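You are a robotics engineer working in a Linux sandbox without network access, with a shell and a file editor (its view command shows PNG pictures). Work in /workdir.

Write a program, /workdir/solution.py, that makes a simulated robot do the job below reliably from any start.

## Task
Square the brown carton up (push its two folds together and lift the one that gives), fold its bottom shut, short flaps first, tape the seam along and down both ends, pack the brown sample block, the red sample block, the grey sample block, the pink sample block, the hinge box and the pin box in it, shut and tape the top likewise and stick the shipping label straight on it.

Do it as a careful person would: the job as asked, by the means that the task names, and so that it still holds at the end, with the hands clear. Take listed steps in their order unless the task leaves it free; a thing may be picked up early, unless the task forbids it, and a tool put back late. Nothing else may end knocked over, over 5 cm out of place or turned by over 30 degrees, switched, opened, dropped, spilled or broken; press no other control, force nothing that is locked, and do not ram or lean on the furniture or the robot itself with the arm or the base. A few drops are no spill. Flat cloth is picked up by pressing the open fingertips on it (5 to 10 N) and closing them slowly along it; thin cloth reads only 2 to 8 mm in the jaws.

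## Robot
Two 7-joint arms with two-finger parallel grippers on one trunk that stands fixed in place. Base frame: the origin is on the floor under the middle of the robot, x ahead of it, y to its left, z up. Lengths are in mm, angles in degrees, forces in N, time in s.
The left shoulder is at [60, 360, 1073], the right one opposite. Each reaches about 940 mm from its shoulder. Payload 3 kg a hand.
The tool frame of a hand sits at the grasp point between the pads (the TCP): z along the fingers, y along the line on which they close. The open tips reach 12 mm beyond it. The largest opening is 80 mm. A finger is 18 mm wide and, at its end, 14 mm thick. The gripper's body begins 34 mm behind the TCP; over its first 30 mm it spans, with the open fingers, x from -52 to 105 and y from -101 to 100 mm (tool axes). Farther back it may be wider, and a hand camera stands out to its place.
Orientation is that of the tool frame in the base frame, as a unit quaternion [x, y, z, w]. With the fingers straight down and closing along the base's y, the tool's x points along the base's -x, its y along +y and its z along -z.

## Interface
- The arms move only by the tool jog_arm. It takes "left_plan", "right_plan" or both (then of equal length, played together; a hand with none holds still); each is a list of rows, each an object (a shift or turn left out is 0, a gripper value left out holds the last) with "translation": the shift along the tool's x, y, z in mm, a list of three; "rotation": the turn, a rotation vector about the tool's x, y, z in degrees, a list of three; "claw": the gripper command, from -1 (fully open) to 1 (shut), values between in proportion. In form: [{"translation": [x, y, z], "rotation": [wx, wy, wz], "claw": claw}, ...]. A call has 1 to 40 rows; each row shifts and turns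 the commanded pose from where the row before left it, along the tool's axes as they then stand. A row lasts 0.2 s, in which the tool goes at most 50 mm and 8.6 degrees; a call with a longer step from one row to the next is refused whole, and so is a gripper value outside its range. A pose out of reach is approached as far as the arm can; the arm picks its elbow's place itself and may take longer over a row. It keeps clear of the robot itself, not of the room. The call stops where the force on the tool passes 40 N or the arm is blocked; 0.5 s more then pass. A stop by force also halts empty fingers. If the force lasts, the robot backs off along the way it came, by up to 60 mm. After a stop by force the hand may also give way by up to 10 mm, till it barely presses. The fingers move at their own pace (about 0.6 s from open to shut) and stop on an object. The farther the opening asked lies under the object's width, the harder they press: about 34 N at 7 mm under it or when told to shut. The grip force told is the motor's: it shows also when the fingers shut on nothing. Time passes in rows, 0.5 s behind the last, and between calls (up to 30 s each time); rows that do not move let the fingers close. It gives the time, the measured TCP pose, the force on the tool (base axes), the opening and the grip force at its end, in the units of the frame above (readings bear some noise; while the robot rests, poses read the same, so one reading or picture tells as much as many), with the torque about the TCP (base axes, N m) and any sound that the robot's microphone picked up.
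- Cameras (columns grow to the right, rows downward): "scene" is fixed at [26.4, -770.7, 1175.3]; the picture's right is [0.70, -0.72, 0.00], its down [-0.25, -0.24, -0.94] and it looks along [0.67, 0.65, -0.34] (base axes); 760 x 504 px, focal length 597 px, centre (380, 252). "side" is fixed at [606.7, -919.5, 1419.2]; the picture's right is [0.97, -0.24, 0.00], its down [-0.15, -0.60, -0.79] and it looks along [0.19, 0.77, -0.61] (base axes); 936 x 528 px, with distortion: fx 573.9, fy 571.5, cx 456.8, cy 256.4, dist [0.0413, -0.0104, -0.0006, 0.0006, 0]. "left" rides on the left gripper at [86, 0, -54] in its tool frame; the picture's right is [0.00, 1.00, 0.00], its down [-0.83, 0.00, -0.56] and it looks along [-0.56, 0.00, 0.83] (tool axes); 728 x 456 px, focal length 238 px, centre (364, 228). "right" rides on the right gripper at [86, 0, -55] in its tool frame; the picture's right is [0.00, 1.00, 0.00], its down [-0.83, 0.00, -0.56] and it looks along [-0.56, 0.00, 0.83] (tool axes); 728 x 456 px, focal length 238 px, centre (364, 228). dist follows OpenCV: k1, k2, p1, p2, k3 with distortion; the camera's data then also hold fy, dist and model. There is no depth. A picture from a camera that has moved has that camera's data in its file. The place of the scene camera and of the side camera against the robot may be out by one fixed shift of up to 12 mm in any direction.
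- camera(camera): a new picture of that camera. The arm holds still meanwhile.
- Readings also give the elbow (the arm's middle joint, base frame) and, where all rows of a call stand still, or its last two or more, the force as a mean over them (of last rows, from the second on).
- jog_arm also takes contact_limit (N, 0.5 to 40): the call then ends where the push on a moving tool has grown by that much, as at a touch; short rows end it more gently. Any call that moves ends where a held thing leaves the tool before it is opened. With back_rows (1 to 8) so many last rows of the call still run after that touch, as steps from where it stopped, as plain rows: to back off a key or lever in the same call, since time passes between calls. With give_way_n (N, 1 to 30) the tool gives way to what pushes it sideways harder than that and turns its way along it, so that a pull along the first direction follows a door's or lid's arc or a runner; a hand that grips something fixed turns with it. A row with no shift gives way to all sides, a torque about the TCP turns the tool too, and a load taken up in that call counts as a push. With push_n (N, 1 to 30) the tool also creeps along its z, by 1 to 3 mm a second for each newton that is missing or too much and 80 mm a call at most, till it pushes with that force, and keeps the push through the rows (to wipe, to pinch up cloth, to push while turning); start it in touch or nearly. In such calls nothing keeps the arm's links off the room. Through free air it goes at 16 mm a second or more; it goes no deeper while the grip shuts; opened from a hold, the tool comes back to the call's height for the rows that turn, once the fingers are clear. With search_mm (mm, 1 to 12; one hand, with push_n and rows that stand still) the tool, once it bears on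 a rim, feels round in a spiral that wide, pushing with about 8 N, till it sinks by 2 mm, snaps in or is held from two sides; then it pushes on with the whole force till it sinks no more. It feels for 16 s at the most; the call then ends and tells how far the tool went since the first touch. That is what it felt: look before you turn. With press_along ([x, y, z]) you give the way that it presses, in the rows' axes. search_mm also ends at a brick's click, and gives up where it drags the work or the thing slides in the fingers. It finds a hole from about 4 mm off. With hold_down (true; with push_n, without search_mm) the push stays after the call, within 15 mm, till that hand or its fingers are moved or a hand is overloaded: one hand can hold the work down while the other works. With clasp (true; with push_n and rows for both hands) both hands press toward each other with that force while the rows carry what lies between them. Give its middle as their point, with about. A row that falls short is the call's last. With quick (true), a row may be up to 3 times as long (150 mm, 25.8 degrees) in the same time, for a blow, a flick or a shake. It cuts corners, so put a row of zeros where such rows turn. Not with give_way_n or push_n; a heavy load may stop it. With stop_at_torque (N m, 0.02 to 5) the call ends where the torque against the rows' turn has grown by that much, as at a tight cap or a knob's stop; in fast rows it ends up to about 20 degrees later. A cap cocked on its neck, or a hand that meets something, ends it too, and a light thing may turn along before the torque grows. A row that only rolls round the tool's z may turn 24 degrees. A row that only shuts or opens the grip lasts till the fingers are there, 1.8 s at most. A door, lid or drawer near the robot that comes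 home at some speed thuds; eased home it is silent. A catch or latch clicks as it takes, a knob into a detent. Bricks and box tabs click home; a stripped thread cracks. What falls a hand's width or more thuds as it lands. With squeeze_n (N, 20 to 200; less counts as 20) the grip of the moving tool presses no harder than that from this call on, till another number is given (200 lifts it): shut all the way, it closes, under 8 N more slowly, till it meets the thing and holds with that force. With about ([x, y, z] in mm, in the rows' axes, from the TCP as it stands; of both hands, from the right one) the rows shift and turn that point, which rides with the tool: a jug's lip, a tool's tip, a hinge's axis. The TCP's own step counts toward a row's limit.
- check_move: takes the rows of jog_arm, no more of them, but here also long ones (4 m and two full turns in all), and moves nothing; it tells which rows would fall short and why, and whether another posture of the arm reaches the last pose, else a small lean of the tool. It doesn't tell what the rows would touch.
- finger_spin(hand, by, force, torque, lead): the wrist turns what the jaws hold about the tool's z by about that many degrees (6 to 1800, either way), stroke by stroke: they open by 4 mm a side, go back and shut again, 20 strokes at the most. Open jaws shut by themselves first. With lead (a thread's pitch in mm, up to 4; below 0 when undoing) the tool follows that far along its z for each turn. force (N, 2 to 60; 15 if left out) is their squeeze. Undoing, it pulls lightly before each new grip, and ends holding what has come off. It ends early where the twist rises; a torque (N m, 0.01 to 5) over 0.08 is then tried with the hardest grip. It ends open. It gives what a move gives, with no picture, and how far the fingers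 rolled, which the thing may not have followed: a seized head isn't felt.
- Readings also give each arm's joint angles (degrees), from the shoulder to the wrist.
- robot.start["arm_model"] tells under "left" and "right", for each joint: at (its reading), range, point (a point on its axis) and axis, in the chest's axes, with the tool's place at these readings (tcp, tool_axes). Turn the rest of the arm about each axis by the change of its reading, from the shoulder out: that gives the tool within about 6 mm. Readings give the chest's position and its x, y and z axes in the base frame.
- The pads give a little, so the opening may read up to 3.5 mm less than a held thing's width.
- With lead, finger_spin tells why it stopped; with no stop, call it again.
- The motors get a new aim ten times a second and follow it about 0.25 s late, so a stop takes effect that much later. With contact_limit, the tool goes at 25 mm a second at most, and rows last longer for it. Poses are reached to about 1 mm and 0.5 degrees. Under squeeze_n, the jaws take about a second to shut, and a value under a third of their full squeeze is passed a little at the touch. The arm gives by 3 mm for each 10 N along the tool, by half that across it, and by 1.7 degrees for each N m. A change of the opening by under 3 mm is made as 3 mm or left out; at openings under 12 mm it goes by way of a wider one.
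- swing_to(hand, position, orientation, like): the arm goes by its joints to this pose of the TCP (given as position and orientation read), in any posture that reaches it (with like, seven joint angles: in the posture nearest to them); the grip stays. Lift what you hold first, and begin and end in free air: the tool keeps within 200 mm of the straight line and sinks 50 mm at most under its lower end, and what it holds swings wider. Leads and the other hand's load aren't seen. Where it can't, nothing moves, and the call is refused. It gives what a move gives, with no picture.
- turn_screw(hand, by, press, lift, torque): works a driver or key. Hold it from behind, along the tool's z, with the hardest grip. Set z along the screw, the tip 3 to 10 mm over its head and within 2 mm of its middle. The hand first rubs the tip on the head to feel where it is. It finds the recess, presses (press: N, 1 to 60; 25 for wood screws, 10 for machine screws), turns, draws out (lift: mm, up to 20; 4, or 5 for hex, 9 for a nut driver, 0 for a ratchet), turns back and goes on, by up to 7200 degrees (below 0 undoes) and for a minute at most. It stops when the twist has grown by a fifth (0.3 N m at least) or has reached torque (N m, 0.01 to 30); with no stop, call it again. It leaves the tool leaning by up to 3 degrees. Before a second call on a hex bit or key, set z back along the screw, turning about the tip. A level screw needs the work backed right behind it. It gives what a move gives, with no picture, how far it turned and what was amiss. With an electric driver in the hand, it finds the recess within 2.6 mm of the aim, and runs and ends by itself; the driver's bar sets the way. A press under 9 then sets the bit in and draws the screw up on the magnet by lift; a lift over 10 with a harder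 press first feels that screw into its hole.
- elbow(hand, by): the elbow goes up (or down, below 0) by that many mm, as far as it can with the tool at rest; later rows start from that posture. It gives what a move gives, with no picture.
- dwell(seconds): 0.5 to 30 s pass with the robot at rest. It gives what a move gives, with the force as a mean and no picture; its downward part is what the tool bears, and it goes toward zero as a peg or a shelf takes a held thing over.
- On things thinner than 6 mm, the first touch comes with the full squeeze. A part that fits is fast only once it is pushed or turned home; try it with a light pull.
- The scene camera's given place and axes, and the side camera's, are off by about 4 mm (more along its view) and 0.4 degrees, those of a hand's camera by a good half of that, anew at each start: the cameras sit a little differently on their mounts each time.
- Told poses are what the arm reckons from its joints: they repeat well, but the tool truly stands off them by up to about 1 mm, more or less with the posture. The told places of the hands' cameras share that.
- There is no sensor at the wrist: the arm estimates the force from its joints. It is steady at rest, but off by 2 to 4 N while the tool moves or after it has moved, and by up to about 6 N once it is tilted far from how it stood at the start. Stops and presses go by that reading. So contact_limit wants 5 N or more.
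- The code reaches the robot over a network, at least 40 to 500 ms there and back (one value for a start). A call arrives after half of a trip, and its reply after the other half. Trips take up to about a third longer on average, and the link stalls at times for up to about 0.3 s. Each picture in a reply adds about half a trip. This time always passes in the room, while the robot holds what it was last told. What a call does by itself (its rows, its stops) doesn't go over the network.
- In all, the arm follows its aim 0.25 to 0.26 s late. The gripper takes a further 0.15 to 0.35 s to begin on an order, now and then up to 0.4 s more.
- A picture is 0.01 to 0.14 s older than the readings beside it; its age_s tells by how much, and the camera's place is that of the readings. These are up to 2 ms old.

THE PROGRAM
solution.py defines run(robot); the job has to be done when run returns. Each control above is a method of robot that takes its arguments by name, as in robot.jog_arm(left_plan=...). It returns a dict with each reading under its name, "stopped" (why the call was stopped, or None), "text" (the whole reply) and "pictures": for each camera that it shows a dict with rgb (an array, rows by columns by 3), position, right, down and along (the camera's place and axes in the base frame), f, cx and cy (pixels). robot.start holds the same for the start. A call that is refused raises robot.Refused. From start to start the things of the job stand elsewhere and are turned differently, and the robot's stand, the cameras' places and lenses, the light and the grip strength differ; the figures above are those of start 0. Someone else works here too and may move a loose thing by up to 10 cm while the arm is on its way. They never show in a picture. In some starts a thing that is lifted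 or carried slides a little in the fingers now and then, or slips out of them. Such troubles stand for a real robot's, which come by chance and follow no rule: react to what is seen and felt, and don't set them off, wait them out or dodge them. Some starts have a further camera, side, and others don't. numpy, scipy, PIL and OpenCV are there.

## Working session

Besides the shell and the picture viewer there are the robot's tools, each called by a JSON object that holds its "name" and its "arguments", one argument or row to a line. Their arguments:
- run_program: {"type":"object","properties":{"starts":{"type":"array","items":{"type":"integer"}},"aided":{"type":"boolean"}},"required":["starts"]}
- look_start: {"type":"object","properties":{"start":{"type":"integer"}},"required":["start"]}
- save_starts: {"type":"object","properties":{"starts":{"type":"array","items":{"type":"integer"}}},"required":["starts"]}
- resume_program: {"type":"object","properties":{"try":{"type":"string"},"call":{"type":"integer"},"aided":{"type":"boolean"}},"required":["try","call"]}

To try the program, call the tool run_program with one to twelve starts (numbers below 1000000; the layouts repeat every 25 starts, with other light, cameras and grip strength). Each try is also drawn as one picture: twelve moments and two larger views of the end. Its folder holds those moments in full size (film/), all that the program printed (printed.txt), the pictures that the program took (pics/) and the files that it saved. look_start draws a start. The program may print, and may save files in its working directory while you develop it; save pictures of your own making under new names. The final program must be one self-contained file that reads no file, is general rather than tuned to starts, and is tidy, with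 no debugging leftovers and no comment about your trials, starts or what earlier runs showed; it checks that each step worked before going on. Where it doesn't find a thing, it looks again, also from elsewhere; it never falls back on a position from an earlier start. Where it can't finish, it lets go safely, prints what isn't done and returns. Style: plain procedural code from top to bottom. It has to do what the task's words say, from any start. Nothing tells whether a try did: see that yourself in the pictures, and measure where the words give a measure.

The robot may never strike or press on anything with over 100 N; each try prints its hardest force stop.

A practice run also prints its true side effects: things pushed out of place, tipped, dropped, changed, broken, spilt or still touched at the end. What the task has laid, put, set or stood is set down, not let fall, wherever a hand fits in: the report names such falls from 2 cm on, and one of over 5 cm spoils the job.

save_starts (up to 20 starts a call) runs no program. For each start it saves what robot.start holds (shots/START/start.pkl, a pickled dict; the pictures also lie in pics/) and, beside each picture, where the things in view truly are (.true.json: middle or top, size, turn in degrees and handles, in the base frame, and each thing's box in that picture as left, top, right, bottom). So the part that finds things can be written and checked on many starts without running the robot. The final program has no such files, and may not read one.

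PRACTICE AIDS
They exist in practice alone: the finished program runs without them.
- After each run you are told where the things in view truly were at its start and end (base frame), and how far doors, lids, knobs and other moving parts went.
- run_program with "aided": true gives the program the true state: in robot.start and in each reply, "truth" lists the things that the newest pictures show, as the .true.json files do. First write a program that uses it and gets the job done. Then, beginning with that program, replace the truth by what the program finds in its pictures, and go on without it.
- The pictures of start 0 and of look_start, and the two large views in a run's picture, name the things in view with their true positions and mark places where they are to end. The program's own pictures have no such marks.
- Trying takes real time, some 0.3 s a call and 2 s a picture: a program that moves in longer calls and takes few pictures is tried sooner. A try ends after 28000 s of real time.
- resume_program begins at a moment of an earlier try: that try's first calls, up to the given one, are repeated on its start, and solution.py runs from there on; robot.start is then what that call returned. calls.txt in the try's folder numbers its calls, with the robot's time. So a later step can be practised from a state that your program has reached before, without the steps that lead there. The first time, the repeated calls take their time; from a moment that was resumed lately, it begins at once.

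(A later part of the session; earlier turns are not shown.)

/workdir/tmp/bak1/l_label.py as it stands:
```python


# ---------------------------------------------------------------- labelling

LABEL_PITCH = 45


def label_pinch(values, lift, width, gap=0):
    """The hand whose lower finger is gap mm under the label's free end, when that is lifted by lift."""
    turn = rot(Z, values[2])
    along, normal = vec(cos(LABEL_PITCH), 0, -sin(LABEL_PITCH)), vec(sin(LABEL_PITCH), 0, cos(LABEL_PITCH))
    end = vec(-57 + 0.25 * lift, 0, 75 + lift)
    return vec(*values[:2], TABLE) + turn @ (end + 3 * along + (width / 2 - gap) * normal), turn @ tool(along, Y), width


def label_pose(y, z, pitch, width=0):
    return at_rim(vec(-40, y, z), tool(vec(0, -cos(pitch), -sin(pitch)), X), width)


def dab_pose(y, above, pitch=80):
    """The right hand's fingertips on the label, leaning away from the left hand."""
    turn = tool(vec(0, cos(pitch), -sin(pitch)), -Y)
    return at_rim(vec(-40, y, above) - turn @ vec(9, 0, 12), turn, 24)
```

View /workdir/tmp/m.png

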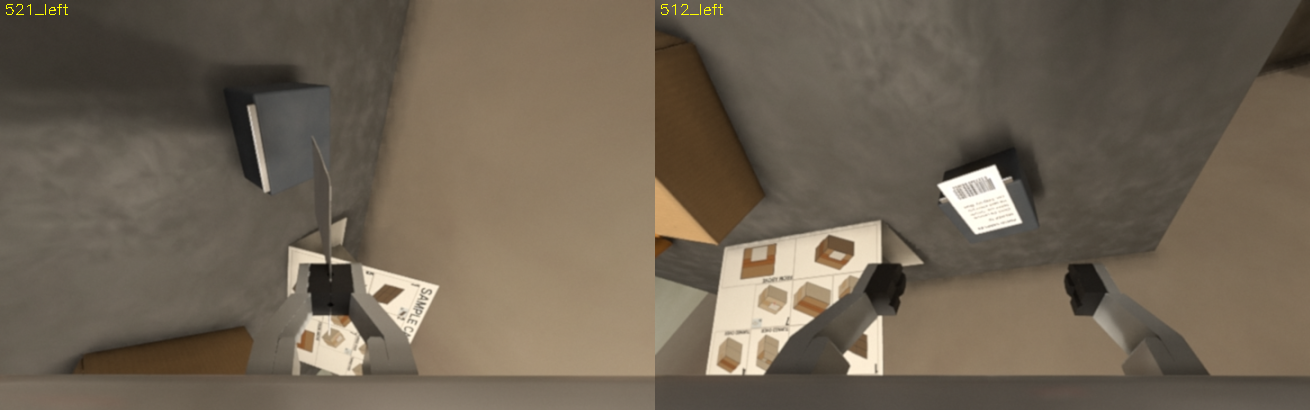

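```bash
cd /workdir && wc -l src/* && cat src/l_label.py src/m_run.py
```

```text
   76 src/a_base.py
  242 src/b_arm.py
  300 src/c_see.py
   57 src/d_survey.py
  113 src/e_gun.py
  205 src/f_items.py
  128 src/g_square.py
   87 src/h_flaps.py
  150 src/i_tape.py
   66 src/j_turn.py
   48 src/k_pack.py
  101 src/l_label.py
   68 src/m_run.py
 1641 total


# ---------------------------------------------------------------- labelling

LABEL_PITCH = 45
LABEL_ASIDE = 40
ASIDE_PLACE = vec(628, -318, 35)
SHUT_BOUNDS = ((-89, -124, 0), (89, 124, 108))


def label_pinch(values, lift, width, gap=0):
    """The hand whose lower finger is gap mm under the label's free end, when that is lifted by lift."""
    turn = rot(Z, values[2])
    along, normal = vec(cos(LABEL_PITCH), 0, -sin(LABEL_PITCH)), vec(sin(LABEL_PITCH), 0, cos(LABEL_PITCH))
    end = vec(-57 + 0.25 * lift, 0, 75 + lift)
    return vec(*values[:2], TABLE) + turn @ (end + 3 * along + (width / 2 - gap) * normal), turn @ tool(along, Y), width


def label_pose(y, z, pitch, width=0):
    """The hand that lays the label along the seam, its free end first."""
    return at_rim(vec(-LABEL_ASIDE, y, z), tool(vec(0, -cos(pitch), -sin(pitch)), X), width)


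def dab_pose(x, y, above, pitch):
    """A hand's fingertips over the carton's top, leaning away from the hand that lays the label."""
    turn = tool(vec(0, cos(pitch), -sin(pitch)), -Y)
    return at_rim(vec(x, y, above) - turn @ vec(9, 0, 12), turn, 24)


def find_label(hand):
    """Looks for the label on its feeder."""
    for back, height in ((205, 1010), (245, 1050), (225, 980)):
        target = vec(*state["label"][:2], TABLE + 75)
        travel(**{hand: (*facing(hand, target + vec(-back, 60 * SIDE[hand], height - target[2]), target), 80)})
        values, quality = see_label(look(hand))
        if quality > 0.5:
            state["label"] = values
            return values
    raise Trouble("the label was not found on its feeder")


def holds_label(hand):
    """Whether the hand's camera sees white where the label should stand out of the fingers."""
    pic = look(hand)
    position, turn = measured(hand)
    spot = silhouette(pic, [cuboid((-30, -10, 35), (30, 10, 80)) @ turn.T + position]) > 0
    return pic["light"][spot].mean()


def take_label(hand):
    """Lifts the label's free end on the lower finger, pinches it and draws the label off its feeder."""
    values = find_label(hand)
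    back = rot(Z, values[2]) @ -X
    start = label_pinch(values, 0, 40, 8)
    travel(**{hand: shifted(start, 20 * back + 150 * Z, 40)})
    move(**{hand: shifted(start, 20 * back + 10 * Z)}, speed=120)
    settle(hand)
    move(**{hand: start}, speed=40)
    move(**{hand: [label_pinch(values, *step) for step in ((0, 40), (10, 36), (20, 26), (27, 12), (30, 0))]}, speed=20, squeeze_n=200)
    grip(hand, 0)
    move(**{hand: [shifted(aim(hand), 15 * back + 50 * Z), shifted(aim(hand), 50 * back + 150 * Z)]}, speed=80)


def lay_label(hand):
    """Lays the label on the carton, and pins it with the other hand while the glued finger pulls free."""
    other = HANDS[hand == "left"]
    set_rim(state["carton"][:4] + (0, 0, 180 * (hand == "right"), 0), SHUT)
    travel(**{other: dab_pose(-LABEL_ASIDE, -130, 110, 60)})
    travel(**{hand: label_pose(5, 140, 45)})
    settle(*HANDS)
    move(**{hand: [label_pose(*step) for step in ((5, 90, 45), (12, 80, 45), (28, 58, 45), (38, 38, 47), (42, 28, 48))]}, speed=40)
    move(**{other: [dab_pose(-LABEL_ASIDE, -75, 25, 60), dab_pose(-LABEL_ASIDE, -42, 8, 60)]}, speed=80)
    move(**{other: dab_pose(-LABEL_ASIDE, -42, -4, 60)}, speed=20)
    move(**{hand: label_pose(42, 32, 48, 12)})
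    move(**{hand: label_pose(80, 32, 48)[:2]}, speed=15)
    move(**{hand: label_pose(110, 160, 48, 12)}, speed=120)
    move(**{other: dab_pose(-LABEL_ASIDE, -60, 160, 60)}, speed=120)


def press_label(x):
    """Dabs the label down from end to end."""
    set_rim(state["carton"], SHUT)
    travel(REST["left"], dab_pose(x, -50, 120, 80))
    move(right=dab_pose(x, -50, 10, 80), speed=120)
    settle("right")
    move(right=[dab_pose(x, y, above, 80) for y in range(-50, 51, 14) for above in (7, -4, -4, 7)], speed=30)
    rise("right", 1000)


def stick_label():
    start = label_pinch(state["label"], 0, 40, 8)
    if clearance(hand_points(*start) + rot(Z, state["label"][2]) @ (-20 * X), [(state["carton"], *SHUT_BOUNDS)]) < 15:
        carry_between_hands(ASIDE_PLACE, SHUT)
        find_carton((*ASIDE_PLACE, 90), SHUT, SHUT)
    hand = "left" if leeway("left", start) > 20 else "right"
    travel(**{other: REST[other] for other in HANDS if other != hand})
    take_label(hand)
    holds_label(hand)
    lay_label(hand)
    press_label(-SIDE[hand] * LABEL_ASIDE)
    find_carton(state["carton"], SHUT, SHUT)


# ---------------------------------------------------------------- the job

def back_off():
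    """Lifts the hands clear, and puts back the gun or the item that they hold."""
    for hand in (*HANDS, "left"):
        position, turn = aim(hand)
        within_reach = [z for z in range(900, 1081, 20) if leeway(hand, (vec(*position[:2], z), turn)) > 25]
        try:
            if state[hand, "load"] is None and 1 < opening(hand) < 27:
                grip(hand, 30)
            rise(hand, max(within_reach, default=0), speed=100)
        except Trouble as trouble:
            print(f"backing off: {trouble}")
    settle(*HANDS)
    if state["left", "load"] is not None:
        travel(left=shifted(state["left", "load"], 230 * Z))
        set_item_down(state["left", "load"], OVER_FLAPS)
    if state["right", "load"] is not None:
        carry_gun_off(GUN_PARK)


def persist(step, *args):
    """Does a step. If it goes wrong, backs off, looks for the carton again and tries anew."""
    for attempt in range(4):
        try:
            if attempt and state["shape"]:
                find_carton(state["carton"], *state["shape"])
            return step(*args)
        except Trouble as trouble:
            print(f"{step.__name__}: {trouble}")
            back_off()
    raise Trouble("it went wrong four times")


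STEPS = (("find the things", survey),
         ("clear the carton's place", clear_carton_area),
         ("lay the tape gun aside", park_gun),
         ("open the carton", open_carton),
         ("stand it on end", stand_carton),
         ("square it up", square_carton),
         ("fold the bottom's short flaps", fold_short_flaps, OPEN),
         ("fold the bottom's long flaps", fold_long_flaps, OPEN),
         ("tape the bottom", tape_seam, OPEN),
         ("lay the tape gun aside again", park_gun),
         ("turn the carton over", turn_carton_over),
         ("pack it", pack_items),
         ("carry it to the taping place", carry_by_flaps, TAPING_PLACE, SHUT),
         ("fold the top's short flaps", fold_short_flaps, SHUT),
         ("fold the top's long flaps", fold_long_flaps, SHUT),
         ("tape the top", tape_seam, SHUT),
         ("stick the label on", stick_label),
         ("put the tape gun back", put_gun_back))


def run(robot):
    state.clear()
    state.update(robot=robot, now=dict(robot.start), heard="", shape=None)
    for hand in HANDS:
        state[hand, "aim"], state[hand, "load"] = measured(hand), None
    for k, (_, *step) in enumerate(STEPS):
        try:
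            persist(*step)
        except (Trouble, robot.Refused) as trouble:
            print(f"Stopped, because {trouble}. Not done: {', '.join(what for what, *_ in STEPS[k:])}.")
            return
    print("The carton is packed, taped and labelled.")
```

```bash
cd /workdir && cat src/a_base.py src/b_arm.py
```

```text
"""Erects a flat carton, tapes its bottom, packs it, tapes its top and labels it.

Lengths are in mm, angles in degrees. A pose is a pair (position, rotation matrix) in the base frame.
"""
import re

import cv2
import numpy as np
from scipy.spatial.transform import Rotation

X, Y, Z = np.eye(3)
DOWN = np.diag([-1.0, 1.0, -1.0])
HANDS = ("left", "right")
SIDE = {"left": 1, "right": -1}

TABLE = 740.0
TABLE_FRONT = 535.0

state = {}


class Trouble(Exception):
    """A step that could not be done."""


# ---------------------------------------------------------------- geometry

def vec(*values):
    return np.array(values, float)


def unit(v):
    return np.asarray(v, float) / np.linalg.norm(v)


def sin(angle):
    return np.sin(np.radians(angle))


def cos(angle):
    return np.cos(np.radians(angle))


def wrap(angle, period=360):
    return (angle + period / 2) % period - period / 2


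def rot(axis, angle):
    return Rotation.from_rotvec(unit(axis) * np.radians(angle)).as_matrix()


def tool(z, x):
    """The rotation of a hand whose fingers point along z and whose camera stands out toward x."""
    z = unit(z)
    x = unit(x - z * np.dot(x, z))
    return np.column_stack([x, np.cross(z, x), z])


def cuboid(low, high):
    return np.array([[x, y, z] for x in (low[0], high[0]) for y in (low[1], high[1]) for z in (low[2], high[2])], float)


def lattice(low, high, step=13):
    grid = np.meshgrid(*(np.linspace(a, b, int(np.ceil(abs(b - a) / step)) + 1) for a, b in zip(low, high)))
    return np.stack(grid, -1).reshape(-1, 3)


def disc(centre, radius):
    angles = np.arange(0, 360, 12)
    return np.asarray(centre, float) + radius * np.column_stack([cos(angles), sin(angles), 0 * angles])


def placed(parts, x, y, yaw, z=TABLE):
    turn = rot(Z, yaw)
    return [part @ turn.T + vec(x, y, z) for part in parts]


# ---------------------------------------------------------------- the arms

LINKS = ((0, 333, 0), (0, 0, -90), (0, 316, 90), (82.5, 0, 90), (-82.5, 384, -90), (0, 0, 90), (88, 0, 90))
LOWEST = vec(-164, -99, -164, -174, -164, 1, -164)
HIGHEST = vec(164, 99, 164, -6, 164, 213, 164)
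REST = {"left": (vec(560, 150, 1100), DOWN), "right": (vec(540, -600, 1100), DOWN)}


def shoulder(hand):
    return vec(60, 360 * SIDE[hand], 1073)


def link_angles(hand, readings):
    s = -SIDE[hand]
    return vec(s, 1, s, -1, s, -1, s) * readings + vec(0, 0, 0, 0, 0, 180, 45 * s)


def tool_pose(hand, angles):
    position, turn = shoulder(hand) - 333 * Z, np.eye(3)
    for (offset, length, twist), angle in zip(LINKS, angles):
        position = position + offset * turn[:, 0]
        turn = turn @ rot(X, twist) @ rot(Z, angle)
        position = position + length * turn[:, 2]
    return position + 207 * turn[:, 2], turn @ rot(Z, 180 + 45 * SIDE[hand])


def postures(hand, pose):
    """All sets of link angles that reach the pose, for every second degree of the last joint."""
    def back(turn, angles):
        return turn @ Rotation.from_rotvec(-np.nan_to_num(angles)[:, None] * Z).as_matrix()

    position, turn = pose[:2]
    quarter = rot(X, 90)
    q7 = np.radians(np.arange(-164, 165, 2))
    link6 = back(turn @ rot(Z, -180 - 45 * SIDE[hand]), q7) @ quarter.T
    span = shoulder(hand) - (position - 207 * turn[:, 2] - 88 * link6[:, :, 0])
    span6 = np.einsum("nji,nj->ni", link6, span)
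    upper, lower = np.hypot(316, 82.5), np.hypot(384, 82.5)
    found = []
    with np.errstate(invalid="ignore"):
        q4 = np.arccos((upper ** 2 + lower ** 2 - (span ** 2).sum(1)) / (2 * upper * lower))
        q4 += np.arctan2(316, 82.5) + np.arctan2(384, 82.5) - 2 * np.pi
        across = 82.5 - 82.5 * np.cos(q4) - 316 * np.sin(q4)
        bend = np.arccos((82.5 * np.sin(q4) - 316 * np.cos(q4) - 384) / np.hypot(span6[:, 0], span6[:, 1]))
        for wrist in (1, -1):
            q6 = (np.arctan2(span6[:, 0], span6[:, 1]) + wrist * bend) % (2 * np.pi)
            link5 = back(link6, q6) @ quarter.T
            span5 = np.einsum("nji,nj->ni", link5, span)
            q5 = np.arctan2(-span5[:, 1] / across, span5[:, 0] / across)
            link3 = back(back(link5, q5) @ quarter, q4) @ quarter.T
            for k in (1, -1):
                q1 = np.arctan2(k * link3[:, 1, 2], k * link3[:, 0, 2])
                q2 = k * np.arccos(np.clip(link3[:, 2, 2], -1, 1))
                q3 = np.arctan2(k * link3[:, 2, 1], -k * link3[:, 2, 0])
                found.append(np.degrees(np.column_stack([q1, q2, q3, q4, q5, q6, q7])))
        found = np.vstack(found)
        return found[((found > LOWEST) & (found < HIGHEST)).all(1)]


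def joint_room(angles):
    return np.minimum(angles - LOWEST, HIGHEST - angles)


def leeway(hand, pose):
    """How far the joints can keep off their limits in that pose; 0 if it is out of reach."""
    return joint_room(postures(hand, pose)).min(1).max(initial=0)


def reachable(hand, pose):
    """Whether the arm gets there elbow up, with room left in all its joints."""
    found = postures(hand, pose)
    return bool(((joint_room(found).min(1) > 14) & (np.abs(found[:, 2]) < 50) & (np.abs(found[:, 4]) < 90)).any())


def note(reply):
    state["now"].update(reply)
    state["heard"] += " ".join(re.findall(r"heard: (.*)", reply["text"])) + " "
    return reply


def measured(hand):
    now = state["now"]
    return np.array(now[hand + "_position"], float), Rotation.from_quat(now[hand + "_orientation"]).as_matrix()


def opening(hand):
    return state["now"][hand + "_opening"]


def aim(hand):
    """The pose that the hand was last told to take."""
    return state[hand, "aim"]


def shifted(pose, shift, *width):
    return (pose[0] + shift, pose[1], *width)


def rows_to(start, goal, steps):
    spin = Rotation.from_matrix(start[1].T @ goal[1]).as_rotvec() / steps
    rows = []
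    for k in range(steps):
        turn = start[1] @ Rotation.from_rotvec(spin * k).as_matrix()
        rows.append({"translation": (turn.T @ (goal[0] - start[0]) / steps).tolist(), "rotation": np.degrees(spin).tolist()})
        if len(goal) > 2:
            rows[-1]["claw"] = float(np.clip(1 - goal[2] / 40, -1, 1))
    return rows


def move(left=None, right=None, speed=200, turn=40, **options):
    """Leads the hands in step through waypoints (position, rotation[, opening]).

    Gives True if a touch under contact_limit ended the move; any other stop is a Trouble.
    """
    paths = {hand: path if isinstance(path, list) else [path] for hand, path in zip(HANDS, (left, right)) if path}
    count = max(len(path) for path in paths.values())
    paths = {hand: path + path[-1:] * (count - len(path)) for hand, path in paths.items()}
    first = 0
    for _ in range(8):
        rows, waypoint_of_row = {hand: [] for hand in paths}, []
        for i in range(first, count):
            legs = {hand: (path[i - 1] if i > first else aim(hand), path[i]) for hand, path in paths.items()}
            seconds = max(max(np.linalg.norm(b[0] - a[0]) / speed, np.degrees(Rotation.from_matrix(a[1].T @ b[1]).magnitude()) / turn)
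                          for a, b in legs.values())
            steps = max(1, int(np.ceil(seconds / 0.2 - 1e-6)))
            waypoint_of_row += [i] * steps
            for hand, (a, b) in legs.items():
                rows[hand] += rows_to(a, b, steps)
        for done in range(0, len(waypoint_of_row), 40):
            reply = note(state["robot"].jog_arm(**{hand + "_plan": rows[hand][done:done + 40] for hand in rows}, **options))
            stop = reply["stopped"] or "".join(re.findall(r".*out of reach.*", reply["text"]))
            if stop:
                break
        else:
            state.update({(hand, "aim"): path[-1][:2] for hand, path in paths.items()})
            return False
        state.update({(hand, "aim"): measured(hand) for hand in (HANDS if reply["stopped"] else paths)})
        if "as much as was asked" in stop:
            return True
        if "held thing left" not in stop:
            raise Trouble(stop)
        first = waypoint_of_row[min(done + int(re.search(r"row (\d+)", stop).group(1)), len(waypoint_of_row)) - 1]
    raise Trouble("the move was stopped again and again")


def move_both(steps, **options):
    """Like move, for a list of steps that each hold a waypoint for either hand."""
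    return move(*([step[hand] for step in steps] for hand in HANDS), **options)


def settle(*hands):
    """Takes the pose of a hand that rests in free air for the one that it was told, which clears errors that add up."""
    note(state["robot"].dwell(seconds=0.5))
    state.update({(hand, "aim"): measured(hand) for hand in hands})


def grip(hand, width, **options):
    move(**{hand: shifted(aim(hand), 0, width)}, **options)


def hand_points(position, turn, width):
    """Points all over a hand in that pose."""
    boxes = [((-32, -101, -104), (32, 101, -34)), ((-52, -22, -94), (-32, 22, -34)), ((67, -18, -73), (105, 18, -35)),
             ((-46, -46, -260), (46, 46, -104))]
    for s in (1, -1):
        boxes += [((-9, s * width / 2, -12), (9, s * (width / 2 + 14), 12)), ((-10, s * (width / 2 + 3), -34), (10, s * (width / 2 + 26), -12))]
    return np.vstack([lattice(*box) for box in boxes]) @ turn.T + position


def depth_in_carton(pose):
    """How far a hand in that pose would have to be raised to keep well clear of the opened carton."""
    if not state["shape"]:
        return 0
    values = state["carton"]
    corners, points = (points @ rot(Z, values[2]) for points in (np.vstack(carton_shape(values, *state["shape"][1:])), hand_points(*pose, 80)))
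    low, high = corners.min(0) - 20, corners.max(0) + 20
    return (high[2] - points[((points > low) & (points < high)).all(1), 2]).max(initial=0)


def glide(hand, goal, like=None):
    """Waypoints to goal along which all joints turn evenly, to the posture nearest to the present one or to like.

    Where that way would sag or graze the carton, it is raised.
    """
    start = link_angles(hand, state["now"][hand + "_joint angles"])
    found = postures(hand, goal)
    if not len(found):
        raise Trouble(f"the {hand} arm can't reach {np.round(goal[0])}")
    wanted = start if like is None else like
    cost = ((found - wanted) ** 2).sum(1) + 6 * (np.maximum(0, 30 - joint_room(found)) ** 2).sum(1)
    cost += 3 * (found[:, [2, 4]] ** 2).sum(1) * (like is None)
    change = found[cost.argmin()] - start
    steps = int(max(np.abs(change).max() / 7, np.linalg.norm(goal[0] - aim(hand)[0]) / 36)) + 1
    floor = min(goal[0][2], aim(hand)[0][2])
    way = [tool_pose(hand, start + change * k / steps) for k in range(1, steps)]
    way = [(np.maximum(position, (-np.inf, -np.inf, floor)), turn) for position, turn in way]
    depths, ks = vec(*map(depth_in_carton, way)), np.arange(1, steps)
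    lifts = [min((depths - 15 * np.abs(ks - k)).max(), 35 * k, 35 * (steps - k)) for k in ks]
    return [shifted(pose, lift * Z, *goal[2:]) for pose, lift in zip(way, lifts)] + [goal]


def travel(left=None, right=None, like=(None, None), **options):
    """Takes the hands through free air."""
    move(*(goal and glide(hand, goal, posture) for hand, goal, posture in zip(HANDS, (left, right), like)), speed=240, turn=42, **options)


def rise(hand, z, **options):
    position, turn = aim(hand)
    if position[2] < z:
        move(**{hand: (vec(*position[:2], z), turn)}, **options)


def facing(hand, eye, target):
    """A pose that puts a hand's camera at eye, or as near to it as the arm can, looking at target."""
    for shift in sorted(lattice((-60, -60, 0), (60, 60, 90), 30), key=np.linalg.norm):
        along = unit(target - eye - shift)
        right = unit(np.cross(Z, along))
        turn = np.column_stack([right, np.cross(along, right), along]) @ np.array([unit(MOUNT[key]) for key in AXES])
        pose = eye + shift - turn @ MOUNT["position"], turn
        if leeway(hand, pose) > 20:
            return pose
    raise Trouble(f"the {hand} hand's camera can't be brought to {np.round(eye)}")


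def arm_shape(hand):
    """The fingers, the gripper, the wrist and the forearm, generously."""
    position, turn = measured(hand)
    half = opening(hand) / 2
    parts = [cuboid((-13, s * (half - 4), -36), (13, s * (half + 22), 16)) for s in (1, -1)]
    parts += [cuboid((-36, -105, -108), (36, 105, -30)), cuboid((-56, -26, -100), (109, 26, -30)), cuboid((-60, -60, -290), (60, 60, -100))]
    ball = cuboid((-80, -80, -80), (80, 80, 80))
    return [part @ turn.T + position for part in parts] + [np.vstack([ball + position - 230 * turn[:, 2], ball + state["now"][hand + "_elbow"]])]


def look(hand):
    """A picture from a hand's camera, with the other arm masked out."""
    pic = prepare(note(state["robot"].camera(camera=hand))["pictures"][hand], hand, opening(hand))
    ahead = [part for part in arm_shape(HANDS[hand == "left"]) if ((part - pic["position"]) @ pic["along"]).min() > 10]
    pic["free"] *= silhouette(pic, ahead) == 0
    return pic
```

```bash
cd /workdir && cat src/c_see.py src/d_survey.py
```

```text
# ---------------------------------------------------------------- seeing

AXES = ("right", "down", "along")
MOUNT = {"position": vec(85.6, 0, -54), "right": Y, "down": vec(-0.827, 0, -0.562), "along": vec(-0.562, 0, 0.827)}


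def project(pic, points):
    rays = np.asarray(points, float) - pic["position"]
    depth = np.maximum(rays @ pic["along"], 5.0)
    column = pic["cx"] + pic["f"] * (rays @ pic["right"]) / depth
    row = pic["cy"] + pic["f"] * (rays @ pic["down"]) / depth
    return np.stack([column, row], -1) - 0.5


def silhouette(pic, parts, window=None, zoom=1.0):
    """The picture of some convex parts, as a mask over a window (left, top, width, height)."""
    left, top, width, height = window or (0, 0) + pic["rgb"].shape[1::-1]
    mask = np.zeros((round(height * zoom), round(width * zoom)), np.uint8)
    for part in parts:
        corners = (np.clip(project(pic, part), -2000, 3000) - (left, top) + 0.5) * zoom - 0.5
        cv2.fillConvexPoly(mask, cv2.convexHull(np.round(corners * 16).astype(np.int32)), 255, cv2.LINE_8, 4)
    return mask


def from_above(pic, image, z, area, step):
    """The image laid onto the level plane z; rows run along x and columns along y."""
    xs, ys = np.meshgrid(np.arange(area[0], area[1], step), np.arange(area[2], area[3], step), indexing="ij")
    pixels = project(pic, np.stack([xs, ys, np.full(xs.shape, z)], -1)).astype(np.float32)
    return cv2.remap(image, pixels[..., 0], pixels[..., 1], cv2.INTER_LINEAR)


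def prepare(pic, hand, opening):
    """Adds to a hand's picture which pixels are free of the hand, and its colours against the table's."""
    pic = dict(pic, **{key: np.array(pic[key], float) for key in MOUNT})
    turn = np.column_stack([pic[key] for key in AXES]) @ np.array([MOUNT[key] for key in AXES])
    pic["position"] += turn @ state.get((hand, "mount error"), np.zeros(3))
    parts = [cuboid((-32, -101, -45), (32, 101, -32))]
    for s in (1, -1):
        parts.append(cuboid((-11, s * (opening / 2 - 3), -14), (11, s * (opening / 2 + 17), 14)))
        parts.append(cuboid((-12, s * (opening / 2 - 3), -36), (12, s * (opening / 2 + 30), -10)))
    pic["free"] = (silhouette(dict(pic, **MOUNT), parts) == 0).astype(np.float32)
    logs = np.log(cv2.GaussianBlur(pic["rgb"].astype(np.float32), (0, 0), 0.6) + 4)
    if (hand, "grey") not in state:
        area = (TABLE_FRONT + 10, 880, -800, 300)
        samples = from_above(pic, logs, TABLE, area, 4)[from_above(pic, pic["free"], TABLE, area, 4) > 0.99]
        state[hand, "grey"] = np.median(samples[np.ptp(samples, axis=1) < 0.35], axis=0)
    logs = logs - state[hand, "grey"]
    pic["red"], pic["blue"], pic["light"] = logs[..., 0] - logs[..., 1], logs[..., 2] - logs[..., 1], logs.mean(-1)
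    return pic


def mount_error(pics):
    """How far a camera sits off its mount, from where the black pads of the open fingers show in its pictures."""
    def pads(shift):
        return [cuboid((-8.2, s * 39.9, -3.7), (8.2, s * 49.0, 11.1)) - shift for s in (1, -1)]

    light = np.max([pic["light"] for pic in pics], axis=0)
    pic = dict(pics[0], free=np.ones_like(light), **MOUNT)
    black = np.percentile(light[silhouette(pic, pads(0)) > 0], 40)
    shift, quality = fit(pads, (0, 0, 0), (5, 5, 5), [(pic, ramp(light, black + 0.5, black + 0.2))], (8, 4, 2))
    return shift if quality > 0.6 else np.zeros(3)


def ramp(values, zero, one):
    return np.clip((values - zero) / (one - zero), 0, 1).astype(np.float32)


def colour_mask(pic, colour):
    """How much each pixel looks like that colour, from 0 to 1."""
    red, blue, light = pic["red"], pic["blue"], pic["light"]
    if colour == "brown":
        return ramp(red - blue, 0.2, 0.42) * ramp(blue, -0.08, -0.18) * ramp(red, -0.05, 0.05) * ramp(red + blue, 0.45, 0.25)
    if colour == "red":
        return ramp(red, 0.25, 0.5) * ramp(red + blue, 0.2, 0.4)
    if colour == "pink":
        return ramp(red + blue, 0.03, 0.12) * ramp(red, 0.55, 0.4) * ramp(red, 0.03, 0.1) * ramp(blue, -0.25, -0.15)
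    if colour == "blue":
        return ramp(blue - red, 0.25, 0.5) * ramp(blue, 0.0, 0.15)
    if colour == "green":
        return ramp(-red - blue, 0.2, 0.45)
    small = cv2.resize(light, None, fx=0.25, fy=0.25, interpolation=cv2.INTER_AREA)
    around = cv2.medianBlur(np.uint8(np.clip(128 + 50 * small, 0, 255)), 55)
    lighter = light - cv2.resize((around.astype(np.float32) - 128) / 50, light.shape[::-1])
    neutral = ramp(np.hypot(red, blue), 0.2, 0.1)
    return neutral * (ramp(lighter, 0.08, 0.3) if colour == "grey" else ramp(lighter, 0.5, 0.8))


def fit(shape, guess, spread, views, blurs=(8, 4, 2, 1)):
    """Bends the parameters of shape till its silhouette covers the masks of views, [(picture, mask), ...].

    Gives the parameters, and the share of the outline that the masks bear out.
    """
    guess, spread = np.array(guess, float), np.array(spread, float)
    values = guess.copy()
    for blur in blurs:
        zoom, frames = min(1.0, 2.0 / blur), []
        for pic, mask in views:
            corners = project(pic, np.vstack(shape(values)))
            low = np.clip(corners.min(0) - 5 * blur - 10, 0, np.subtract(mask.shape[::-1], 32)).astype(int)
            size = (np.clip(corners.max(0) + 5 * blur + 10, low + 32, mask.shape[::-1]).astype(int) - low) // 16 * 16
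            crop = np.s_[low[1]:low[1] + size[1], low[0]:low[0] + size[0]]
            seen, free = (cv2.resize(image[crop], None, fx=zoom, fy=zoom, interpolation=cv2.INTER_AREA)
                          for image in (mask, pic["free"]))
            frames.append((pic, (*low, *size), seen, free))

        def misses(trial):
            parts, out = shape(trial), []
            for pic, window, seen, free in frames:
                drawn = cv2.resize(silhouette(pic, parts, window, 3 * zoom), seen.shape[::-1], interpolation=cv2.INTER_AREA)
                out.append(cv2.GaussianBlur((drawn / np.float32(255) - seen) * free, (0, 0), blur * zoom).ravel())
            return np.concatenate(out)

        size = 0.05 * blur
        for _ in range(8):
            slopes = np.array([misses(values + d) - misses(values - d) for d in np.diag(spread * size)]) / (2 * size)
            weight = 0.5 * np.eye(len(values))
            change = np.linalg.solve(slopes @ slopes.T + weight, weight @ ((guess - values) / spread) - slopes @ misses(values))
            values += change * spread
            if np.abs(change).max() < 0.01 * blur:
                break
    good = total = 0
    for pic, mask in views:
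        drawn = cv2.blur(silhouette(pic, shape(values)), (7, 7))
        for band, wanted in (((drawn > 190) & (drawn < 255), mask > 0.5), ((drawn > 0) & (drawn < 65), mask < 0.5)):
            good += (band * wanted * pic["free"]).sum()
            total += (band * pic["free"]).sum()
    return values, 2 * good / max(total, 60) - 1


def search(layers, area, step, yaws):
    """Where a pattern of rectangles fits best: (score, x, y, yaw).

    layers pairs each picture from above with its rectangles (weight, x0, x1, y0, y1).
    """
    reach = max(np.hypot(np.abs(box[1:3]).max(), np.abs(box[3:]).max()) for _, boxes in layers for box in boxes)
    half = int(reach / step) + 1
    xs, ys = np.mgrid[-half:half + 1, -half:half + 1] * step
    best = (-9.0, 0, 0, 0)
    for yaw in yaws:
        u, v = xs * cos(yaw) + ys * sin(yaw), ys * cos(yaw) - xs * sin(yaw)
        score = 0
        for image, boxes in layers:
            kernel = np.zeros(u.shape, np.float32)
            for weight, x0, x1, y0, y1 in boxes:
                inside = ramp(np.minimum(u - x0, x1 - u), -step / 2, step / 2) * ramp(np.minimum(v - y0, y1 - v), -step / 2, step / 2)
                kernel += weight * inside / inside.sum()
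            score = score + cv2.filter2D(image, -1, kernel, borderType=cv2.BORDER_CONSTANT)
        i, j = np.unravel_index(score.argmax(), score.shape)
        best = max(best, (float(score[i, j]), area[0] + i * step, area[2] + j * step, yaw))
    return best


# ---------------------------------------------------------------- the things of the job

BLOCK, SMALL_BOX = (70, 48, 22), (72, 45, 32)
ITEMS = {"brown sample block": ("brown", BLOCK), "red sample block": ("red", BLOCK),
         "grey sample block": ("grey", BLOCK), "pink sample block": ("pink", BLOCK),
         "hinge box": ("blue", SMALL_BOX), "pin box": ("green", SMALL_BOX)}
ITEM_AREA = (510, 980, -260, 500)


def flat_shape(values):
    """The flat carton by the middle of its outline; its folds run along its x."""
    return placed([cuboid((-50.5, -204.5, 9), (50.5, 204.5, 11)), cuboid((-135.5, -201, 9), (135.5, 201, 11))], *values)


def see_flat_carton(pic):
    mask = colour_mask(pic, "brown")
    area = (470, 1000, -800, 150)
    top = from_above(pic, (2 * mask - 1) * pic["free"], TABLE + 12, area, 6)
    _, *guess = search([(top, [(2, -136, 136, -205, 205), (-1, -156, 156, -225, 225)])], area, 6, range(-45, 46, 5))
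    return fit(flat_shape, guess, (10, 10, 3), [(pic, mask)], (4, 2, 1))


def item_bounds(name):
    length, width, height = ITEMS[name][1]
    return (-length / 2, -width / 2, 0), (length / 2, width / 2, height)


def outline(x0, x1, y0, y1):
    """Rectangles for search that tell how much lighter it is just inside this outline than just outside."""
    bands = ((2, x0, x1, y0, y1), (-1, x0 + 2, x1 - 2, y0 + 2, y1 - 2), (-1, x0 - 2, x1 + 2, y0 - 2, y1 + 2))
    band = 4 * (x1 - x0 + y1 - y0)
    return [(weight * (u1 - u0) * (v1 - v0) / band, u0, u1, v0, v1) for weight, u0, u1, v0, v1 in bands]


def see_item(pic, name, area):
    """Finds an item by its colour and its white sticker; the grey one hardly differs from the table but at its edges."""
    colour, (length, width, height) = ITEMS[name]
    a, b = length / 2, width / 2
    pic = dict(pic, free=pic["free"] * (silhouette(pic, feeder_shape(state["label"])) == 0))
    mask = colour_mask(pic, colour)
    body, bright = (from_above(pic, image * pic["free"], TABLE + height, area, 3) for image in (mask, ramp(pic["light"], 0, 2)))
    around = (-3, -a - 16, a + 16, -b - 16, b + 16)
    if height == BLOCK[2]:
        layers = [(body, [(1, -a, a, -4, b), (1, -a, -9, -b, b), (1, -a, a, -b, b), around]),
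                  (bright, [(1, -8, 30, -18, -5), (-0.5, -a, a, 0, b), (-0.5, -a, -12, -b, b)])]
    else:
        layers = [(body, [(1.5, -a, a, 6, b), (1.5, -a, a, -b, -14), around]),
                  (bright, [(1, -a, a, -12, 4), (-0.5, -a, a, 6, b), (-0.5, -a, a, -b, -14)])]
    score, x, y, yaw = search(layers, area, 3, range(0, 360, 15))
    if colour == "grey":
        near = (x - 60, x + 60, y - 60, y + 60)
        layers = [(from_above(pic, pic["light"], TABLE + height, near, 1), outline(-34, 34, -23, 23) + outline(-11, 29, -19.5, -3.5))]
        contrast, *values = search(layers, near, 1, yaw + np.add.outer((0, 180), np.arange(-15, 16, 1.5)).ravel())
        return vec(*values), 1.6 * contrast if score > 0.8 else 0
    top = silhouette(pic, placed([cuboid((-a - 3, -b + 1, height), (a + 3, b - 3, height))], x, y, yaw)) / np.float32(255)
    sticker = top * ramp(np.hypot(pic["red"], pic["blue"]), 0.3, 0.2) * ramp(pic["light"], 0.1, 0.4)
    values, quality = fit(lambda values: placed([cuboid(*item_bounds(name))], *values), (x, y, yaw), (8, 8, 12),
                          [(pic, np.maximum(mask, sticker))], (2, 1))
    return values, quality if score > 1.0 else 0


def gun_shape(values):
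    """The red parts of the tape gun, by the middle of its handle; x runs toward the roller."""
    return placed([cuboid((-59, -10, 15), (71, 12, 43)), disc((130, 27, 53), 36)], *values)


def see_gun(pic):
    mask = colour_mask(pic, "red")
    area = (500, 1000, -900, -380)
    top = from_above(pic, (2 * mask - 1) * pic["free"], TABLE + 45, area, 4)
    _, *guess = search([(top, [(1, -62, 62, -11, 11), (1, 100, 157, -2, 54), (-1, -80, 62, -35, 35)])], area, 4, range(-90, 91, 6))
    return fit(gun_shape, guess, (8, 8, 4), [(pic, mask)], (4, 2, 1))


def label_shape(values):
    return placed([cuboid((-57, -38, 75), (57, 38, 75))], *values)


def feeder_shape(values):
    """The feeder under the label at values, and the label's free end."""
    return placed([cuboid((-35, -62, 0), (87, 62, 77)), cuboid((-60, -41, 70), (0, 41, 77))], *values)


def see_label(pic):
    mask = cv2.morphologyEx(colour_mask(pic, "white"), cv2.MORPH_CLOSE, np.ones((5, 5)))
    area = (700, 1050, -300, 300)
    top = from_above(pic, (2 * mask - 1) * pic["free"], TABLE + 75, area, 4)
    _, *guess = search([(top, [(2, -57, 57, -38, 38), (-2, -72, 72, -53, 53)])], area, 4, range(-60, 61, 6))
    inside = silhouette(pic, placed([cuboid((-50, -32, 75), (50, 32, 75))], *guess)) / np.float32(255)
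    return fit(label_shape, guess, (8, 8, 6), [(pic, np.maximum(mask, inside))], (2, 1))


def see_table_end(pic):
    """The y at which the table ends on the left."""
    area = (TABLE_FRONT + 10, 900, 270, 560)
    top = from_above(pic, np.dstack([pic["light"], 3 * pic["blue"]]), TABLE, area, 2)
    edges = np.median(np.abs(top[:, 2:] - top[:, :-2]).sum(-1), axis=0)
    return area[2] + 2 * int(np.argmax(edges > 0.5 * edges.max()))


def carton_parts(shear, upper, lower):
    """The panels of the carton, stood on end about the middle of its walls, with its length along y.

    upper and lower are the angles of the near, far, left and right flaps: 0 in line with the wall, 90 shut.
    """
    side, normal = vec(sin(shear), -cos(shear), 0), vec(cos(shear), sin(shear), 0)
    walls = ((-85 * side, Y, -X), (85 * side, Y, X), (120 * Y, side, normal), (-120 * Y, side, -normal))
    parts = []
    for i, (middle, along, out) in enumerate(walls):
        wall, flap, hinge = (121, 119, 51) if i < 2 else (86, 80, 47)
        parts.append(middle + cuboid((-wall, 0, -hinge), (wall, 3.5, hinge)) @ [along, out, Z])
        for end, angle in ((Z, upper[i]), (-Z, lower[i])):
            axes = [along, out * cos(angle) + end * sin(angle), end * cos(angle) - out * sin(angle)]
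            parts.append(middle + hinge * end + cuboid((-flap, 0, 0), (flap, 3.5, 85)) @ axes)
    return parts


OPEN, SHUT = (0, 0, 0, 0), (90, 90, 90, 90)


def carton_pose(values, lying, lower):
    """The middle of the carton's walls, and its axes; a lying carton has its upper end toward the robot."""
    x, y, yaw, shear = values[:4]
    if lying:
        return vec(x, y, TABLE + 3.5 + 85 * sin(shear)), rot(Z, yaw) @ rot(Y, -90)
    return vec(x, y, TABLE + (52.5 if lower == SHUT else 137)), rot(Z, yaw)


def carton_shape(values, lower, lying=False):
    middle, turn = carton_pose(values, lying, lower)
    return [part @ turn.T + middle for part in carton_parts(values[3], values[4:], lower)]


def see_carton(pics, guess, upper, lower, lying=False):
    """Fits the opened carton: x, y, yaw, shear and the angles of its upper flaps."""
    def refine(values, blurs):
        return fit(lambda values: carton_shape(values, lower, lying), values, (10, 10, 4, 6, 6, 6, 6, 6), views, blurs)

    views = [(pic, colour_mask(pic, "brown")) for pic in pics]
    rough, _ = fit(lambda place: carton_shape([*place, guess[3], *upper], lower, lying), guess[:3], (20, 20, 8), views, (32, 16, 8))
    values, quality = refine([*rough, guess[3], *upper], (8, 4, 2, 1))
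    if upper[2] > upper[0]:
        for short_flaps in ((0, 90), (90, 0), (0, 0), (45, 90), (90, 45), (45, 45)):
            other, other_quality = refine([*values[:6], *short_flaps], (2,))
            if other_quality > quality + 0.02:
                values, quality = other, other_quality
    return values, quality

# ---------------------------------------------------------------- looking over the table

def survey():
    """Finds how the cameras sit on their mounts, and where everything lies."""
    pics = {hand: [] for hand in HANDS}
    for left, right in (((646, 130, 1060, 0, 0), (620, -400, 1100, 0, 0)),
                        ((690, 190, 1030, 15, 15), (690, -560, 1050, 15, -15)),
                        ((670, 40, 1030, 8, -15), (690, -340, 1060, 18, 5))):
        travel(*((vec(x, y, z), rot(Z, yaw) @ rot(Y, pitch) @ DOWN, 80) for x, y, z, pitch, yaw in (left, right)))
        for hand in HANDS:
            pics[hand].append(note(state["robot"].camera(camera=hand))["pictures"][hand])
    for hand in HANDS:
        state[hand, "mount error"] = mount_error([prepare(pic, hand, 80) for pic in pics[hand]])
        pics[hand] = [prepare(pic, hand, 80) for pic in pics[hand]]
    state["label"] = best_of(see_label, pics["left"], "the label")
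    state["table end"] = np.median([see_table_end(pic) for pic in pics["left"]])
    state["gun"] = best_of(see_gun, pics["right"], "the tape gun")
    state["carton"] = best_of(see_flat_carton, pics["right"][::-1], "the carton")
    state["items"] = {name: best_of(lambda pic: see_item(pic, name, ITEM_AREA), pics["left"], "the " + name) for name in ITEMS}


def best_of(see, pics, what):
    """What see finds in the picture that shows it best."""
    best, best_quality = None, 0.5
    for pic in pics:
        values, quality = see(pic)
        if quality > best_quality:
            best, best_quality = values, quality
        if best_quality > 0.9:
            break
    if best is None:
        raise Trouble(what + " was not found")
    return best


def find_carton(guess, upper, lower, lying=False):
    """Looks at the opened carton from both sides, and notes where it is and in what shape."""
    guesses = [vec(*guess[:4])]
    for lift, reach in ((0, 0), (70, -60), (30, 60)):
        middle, turn = carton_pose(guess, lying, lower)
        target = middle + (0 if lying else 25) * Z
        height = middle[2] + (300 if lying else 290) + lift
        travel(*(facing(hand, vec(600 + reach, middle[1] + 330 * SIDE[hand], height), target) for hand in HANDS))
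        state["views"] = [look(hand) for hand in HANDS]
        for start in guesses:
            values, quality = see_carton(state["views"], start, upper, lower, lying)
            if quality > 0.55:
                state["carton"], state["shape"] = values, (upper, lower, lying)
                return values
        guesses = [vec(*values[:2], guess[2] + yaw, guess[3]) for yaw in (0, 30, -30)]
    raise Trouble("the carton was not found")


def carton_is_at(place):
    values = state["carton"]
    return np.linalg.norm(values[:2] - place[:2]) < 20 and abs(values[2] - place[2]) < 7
```

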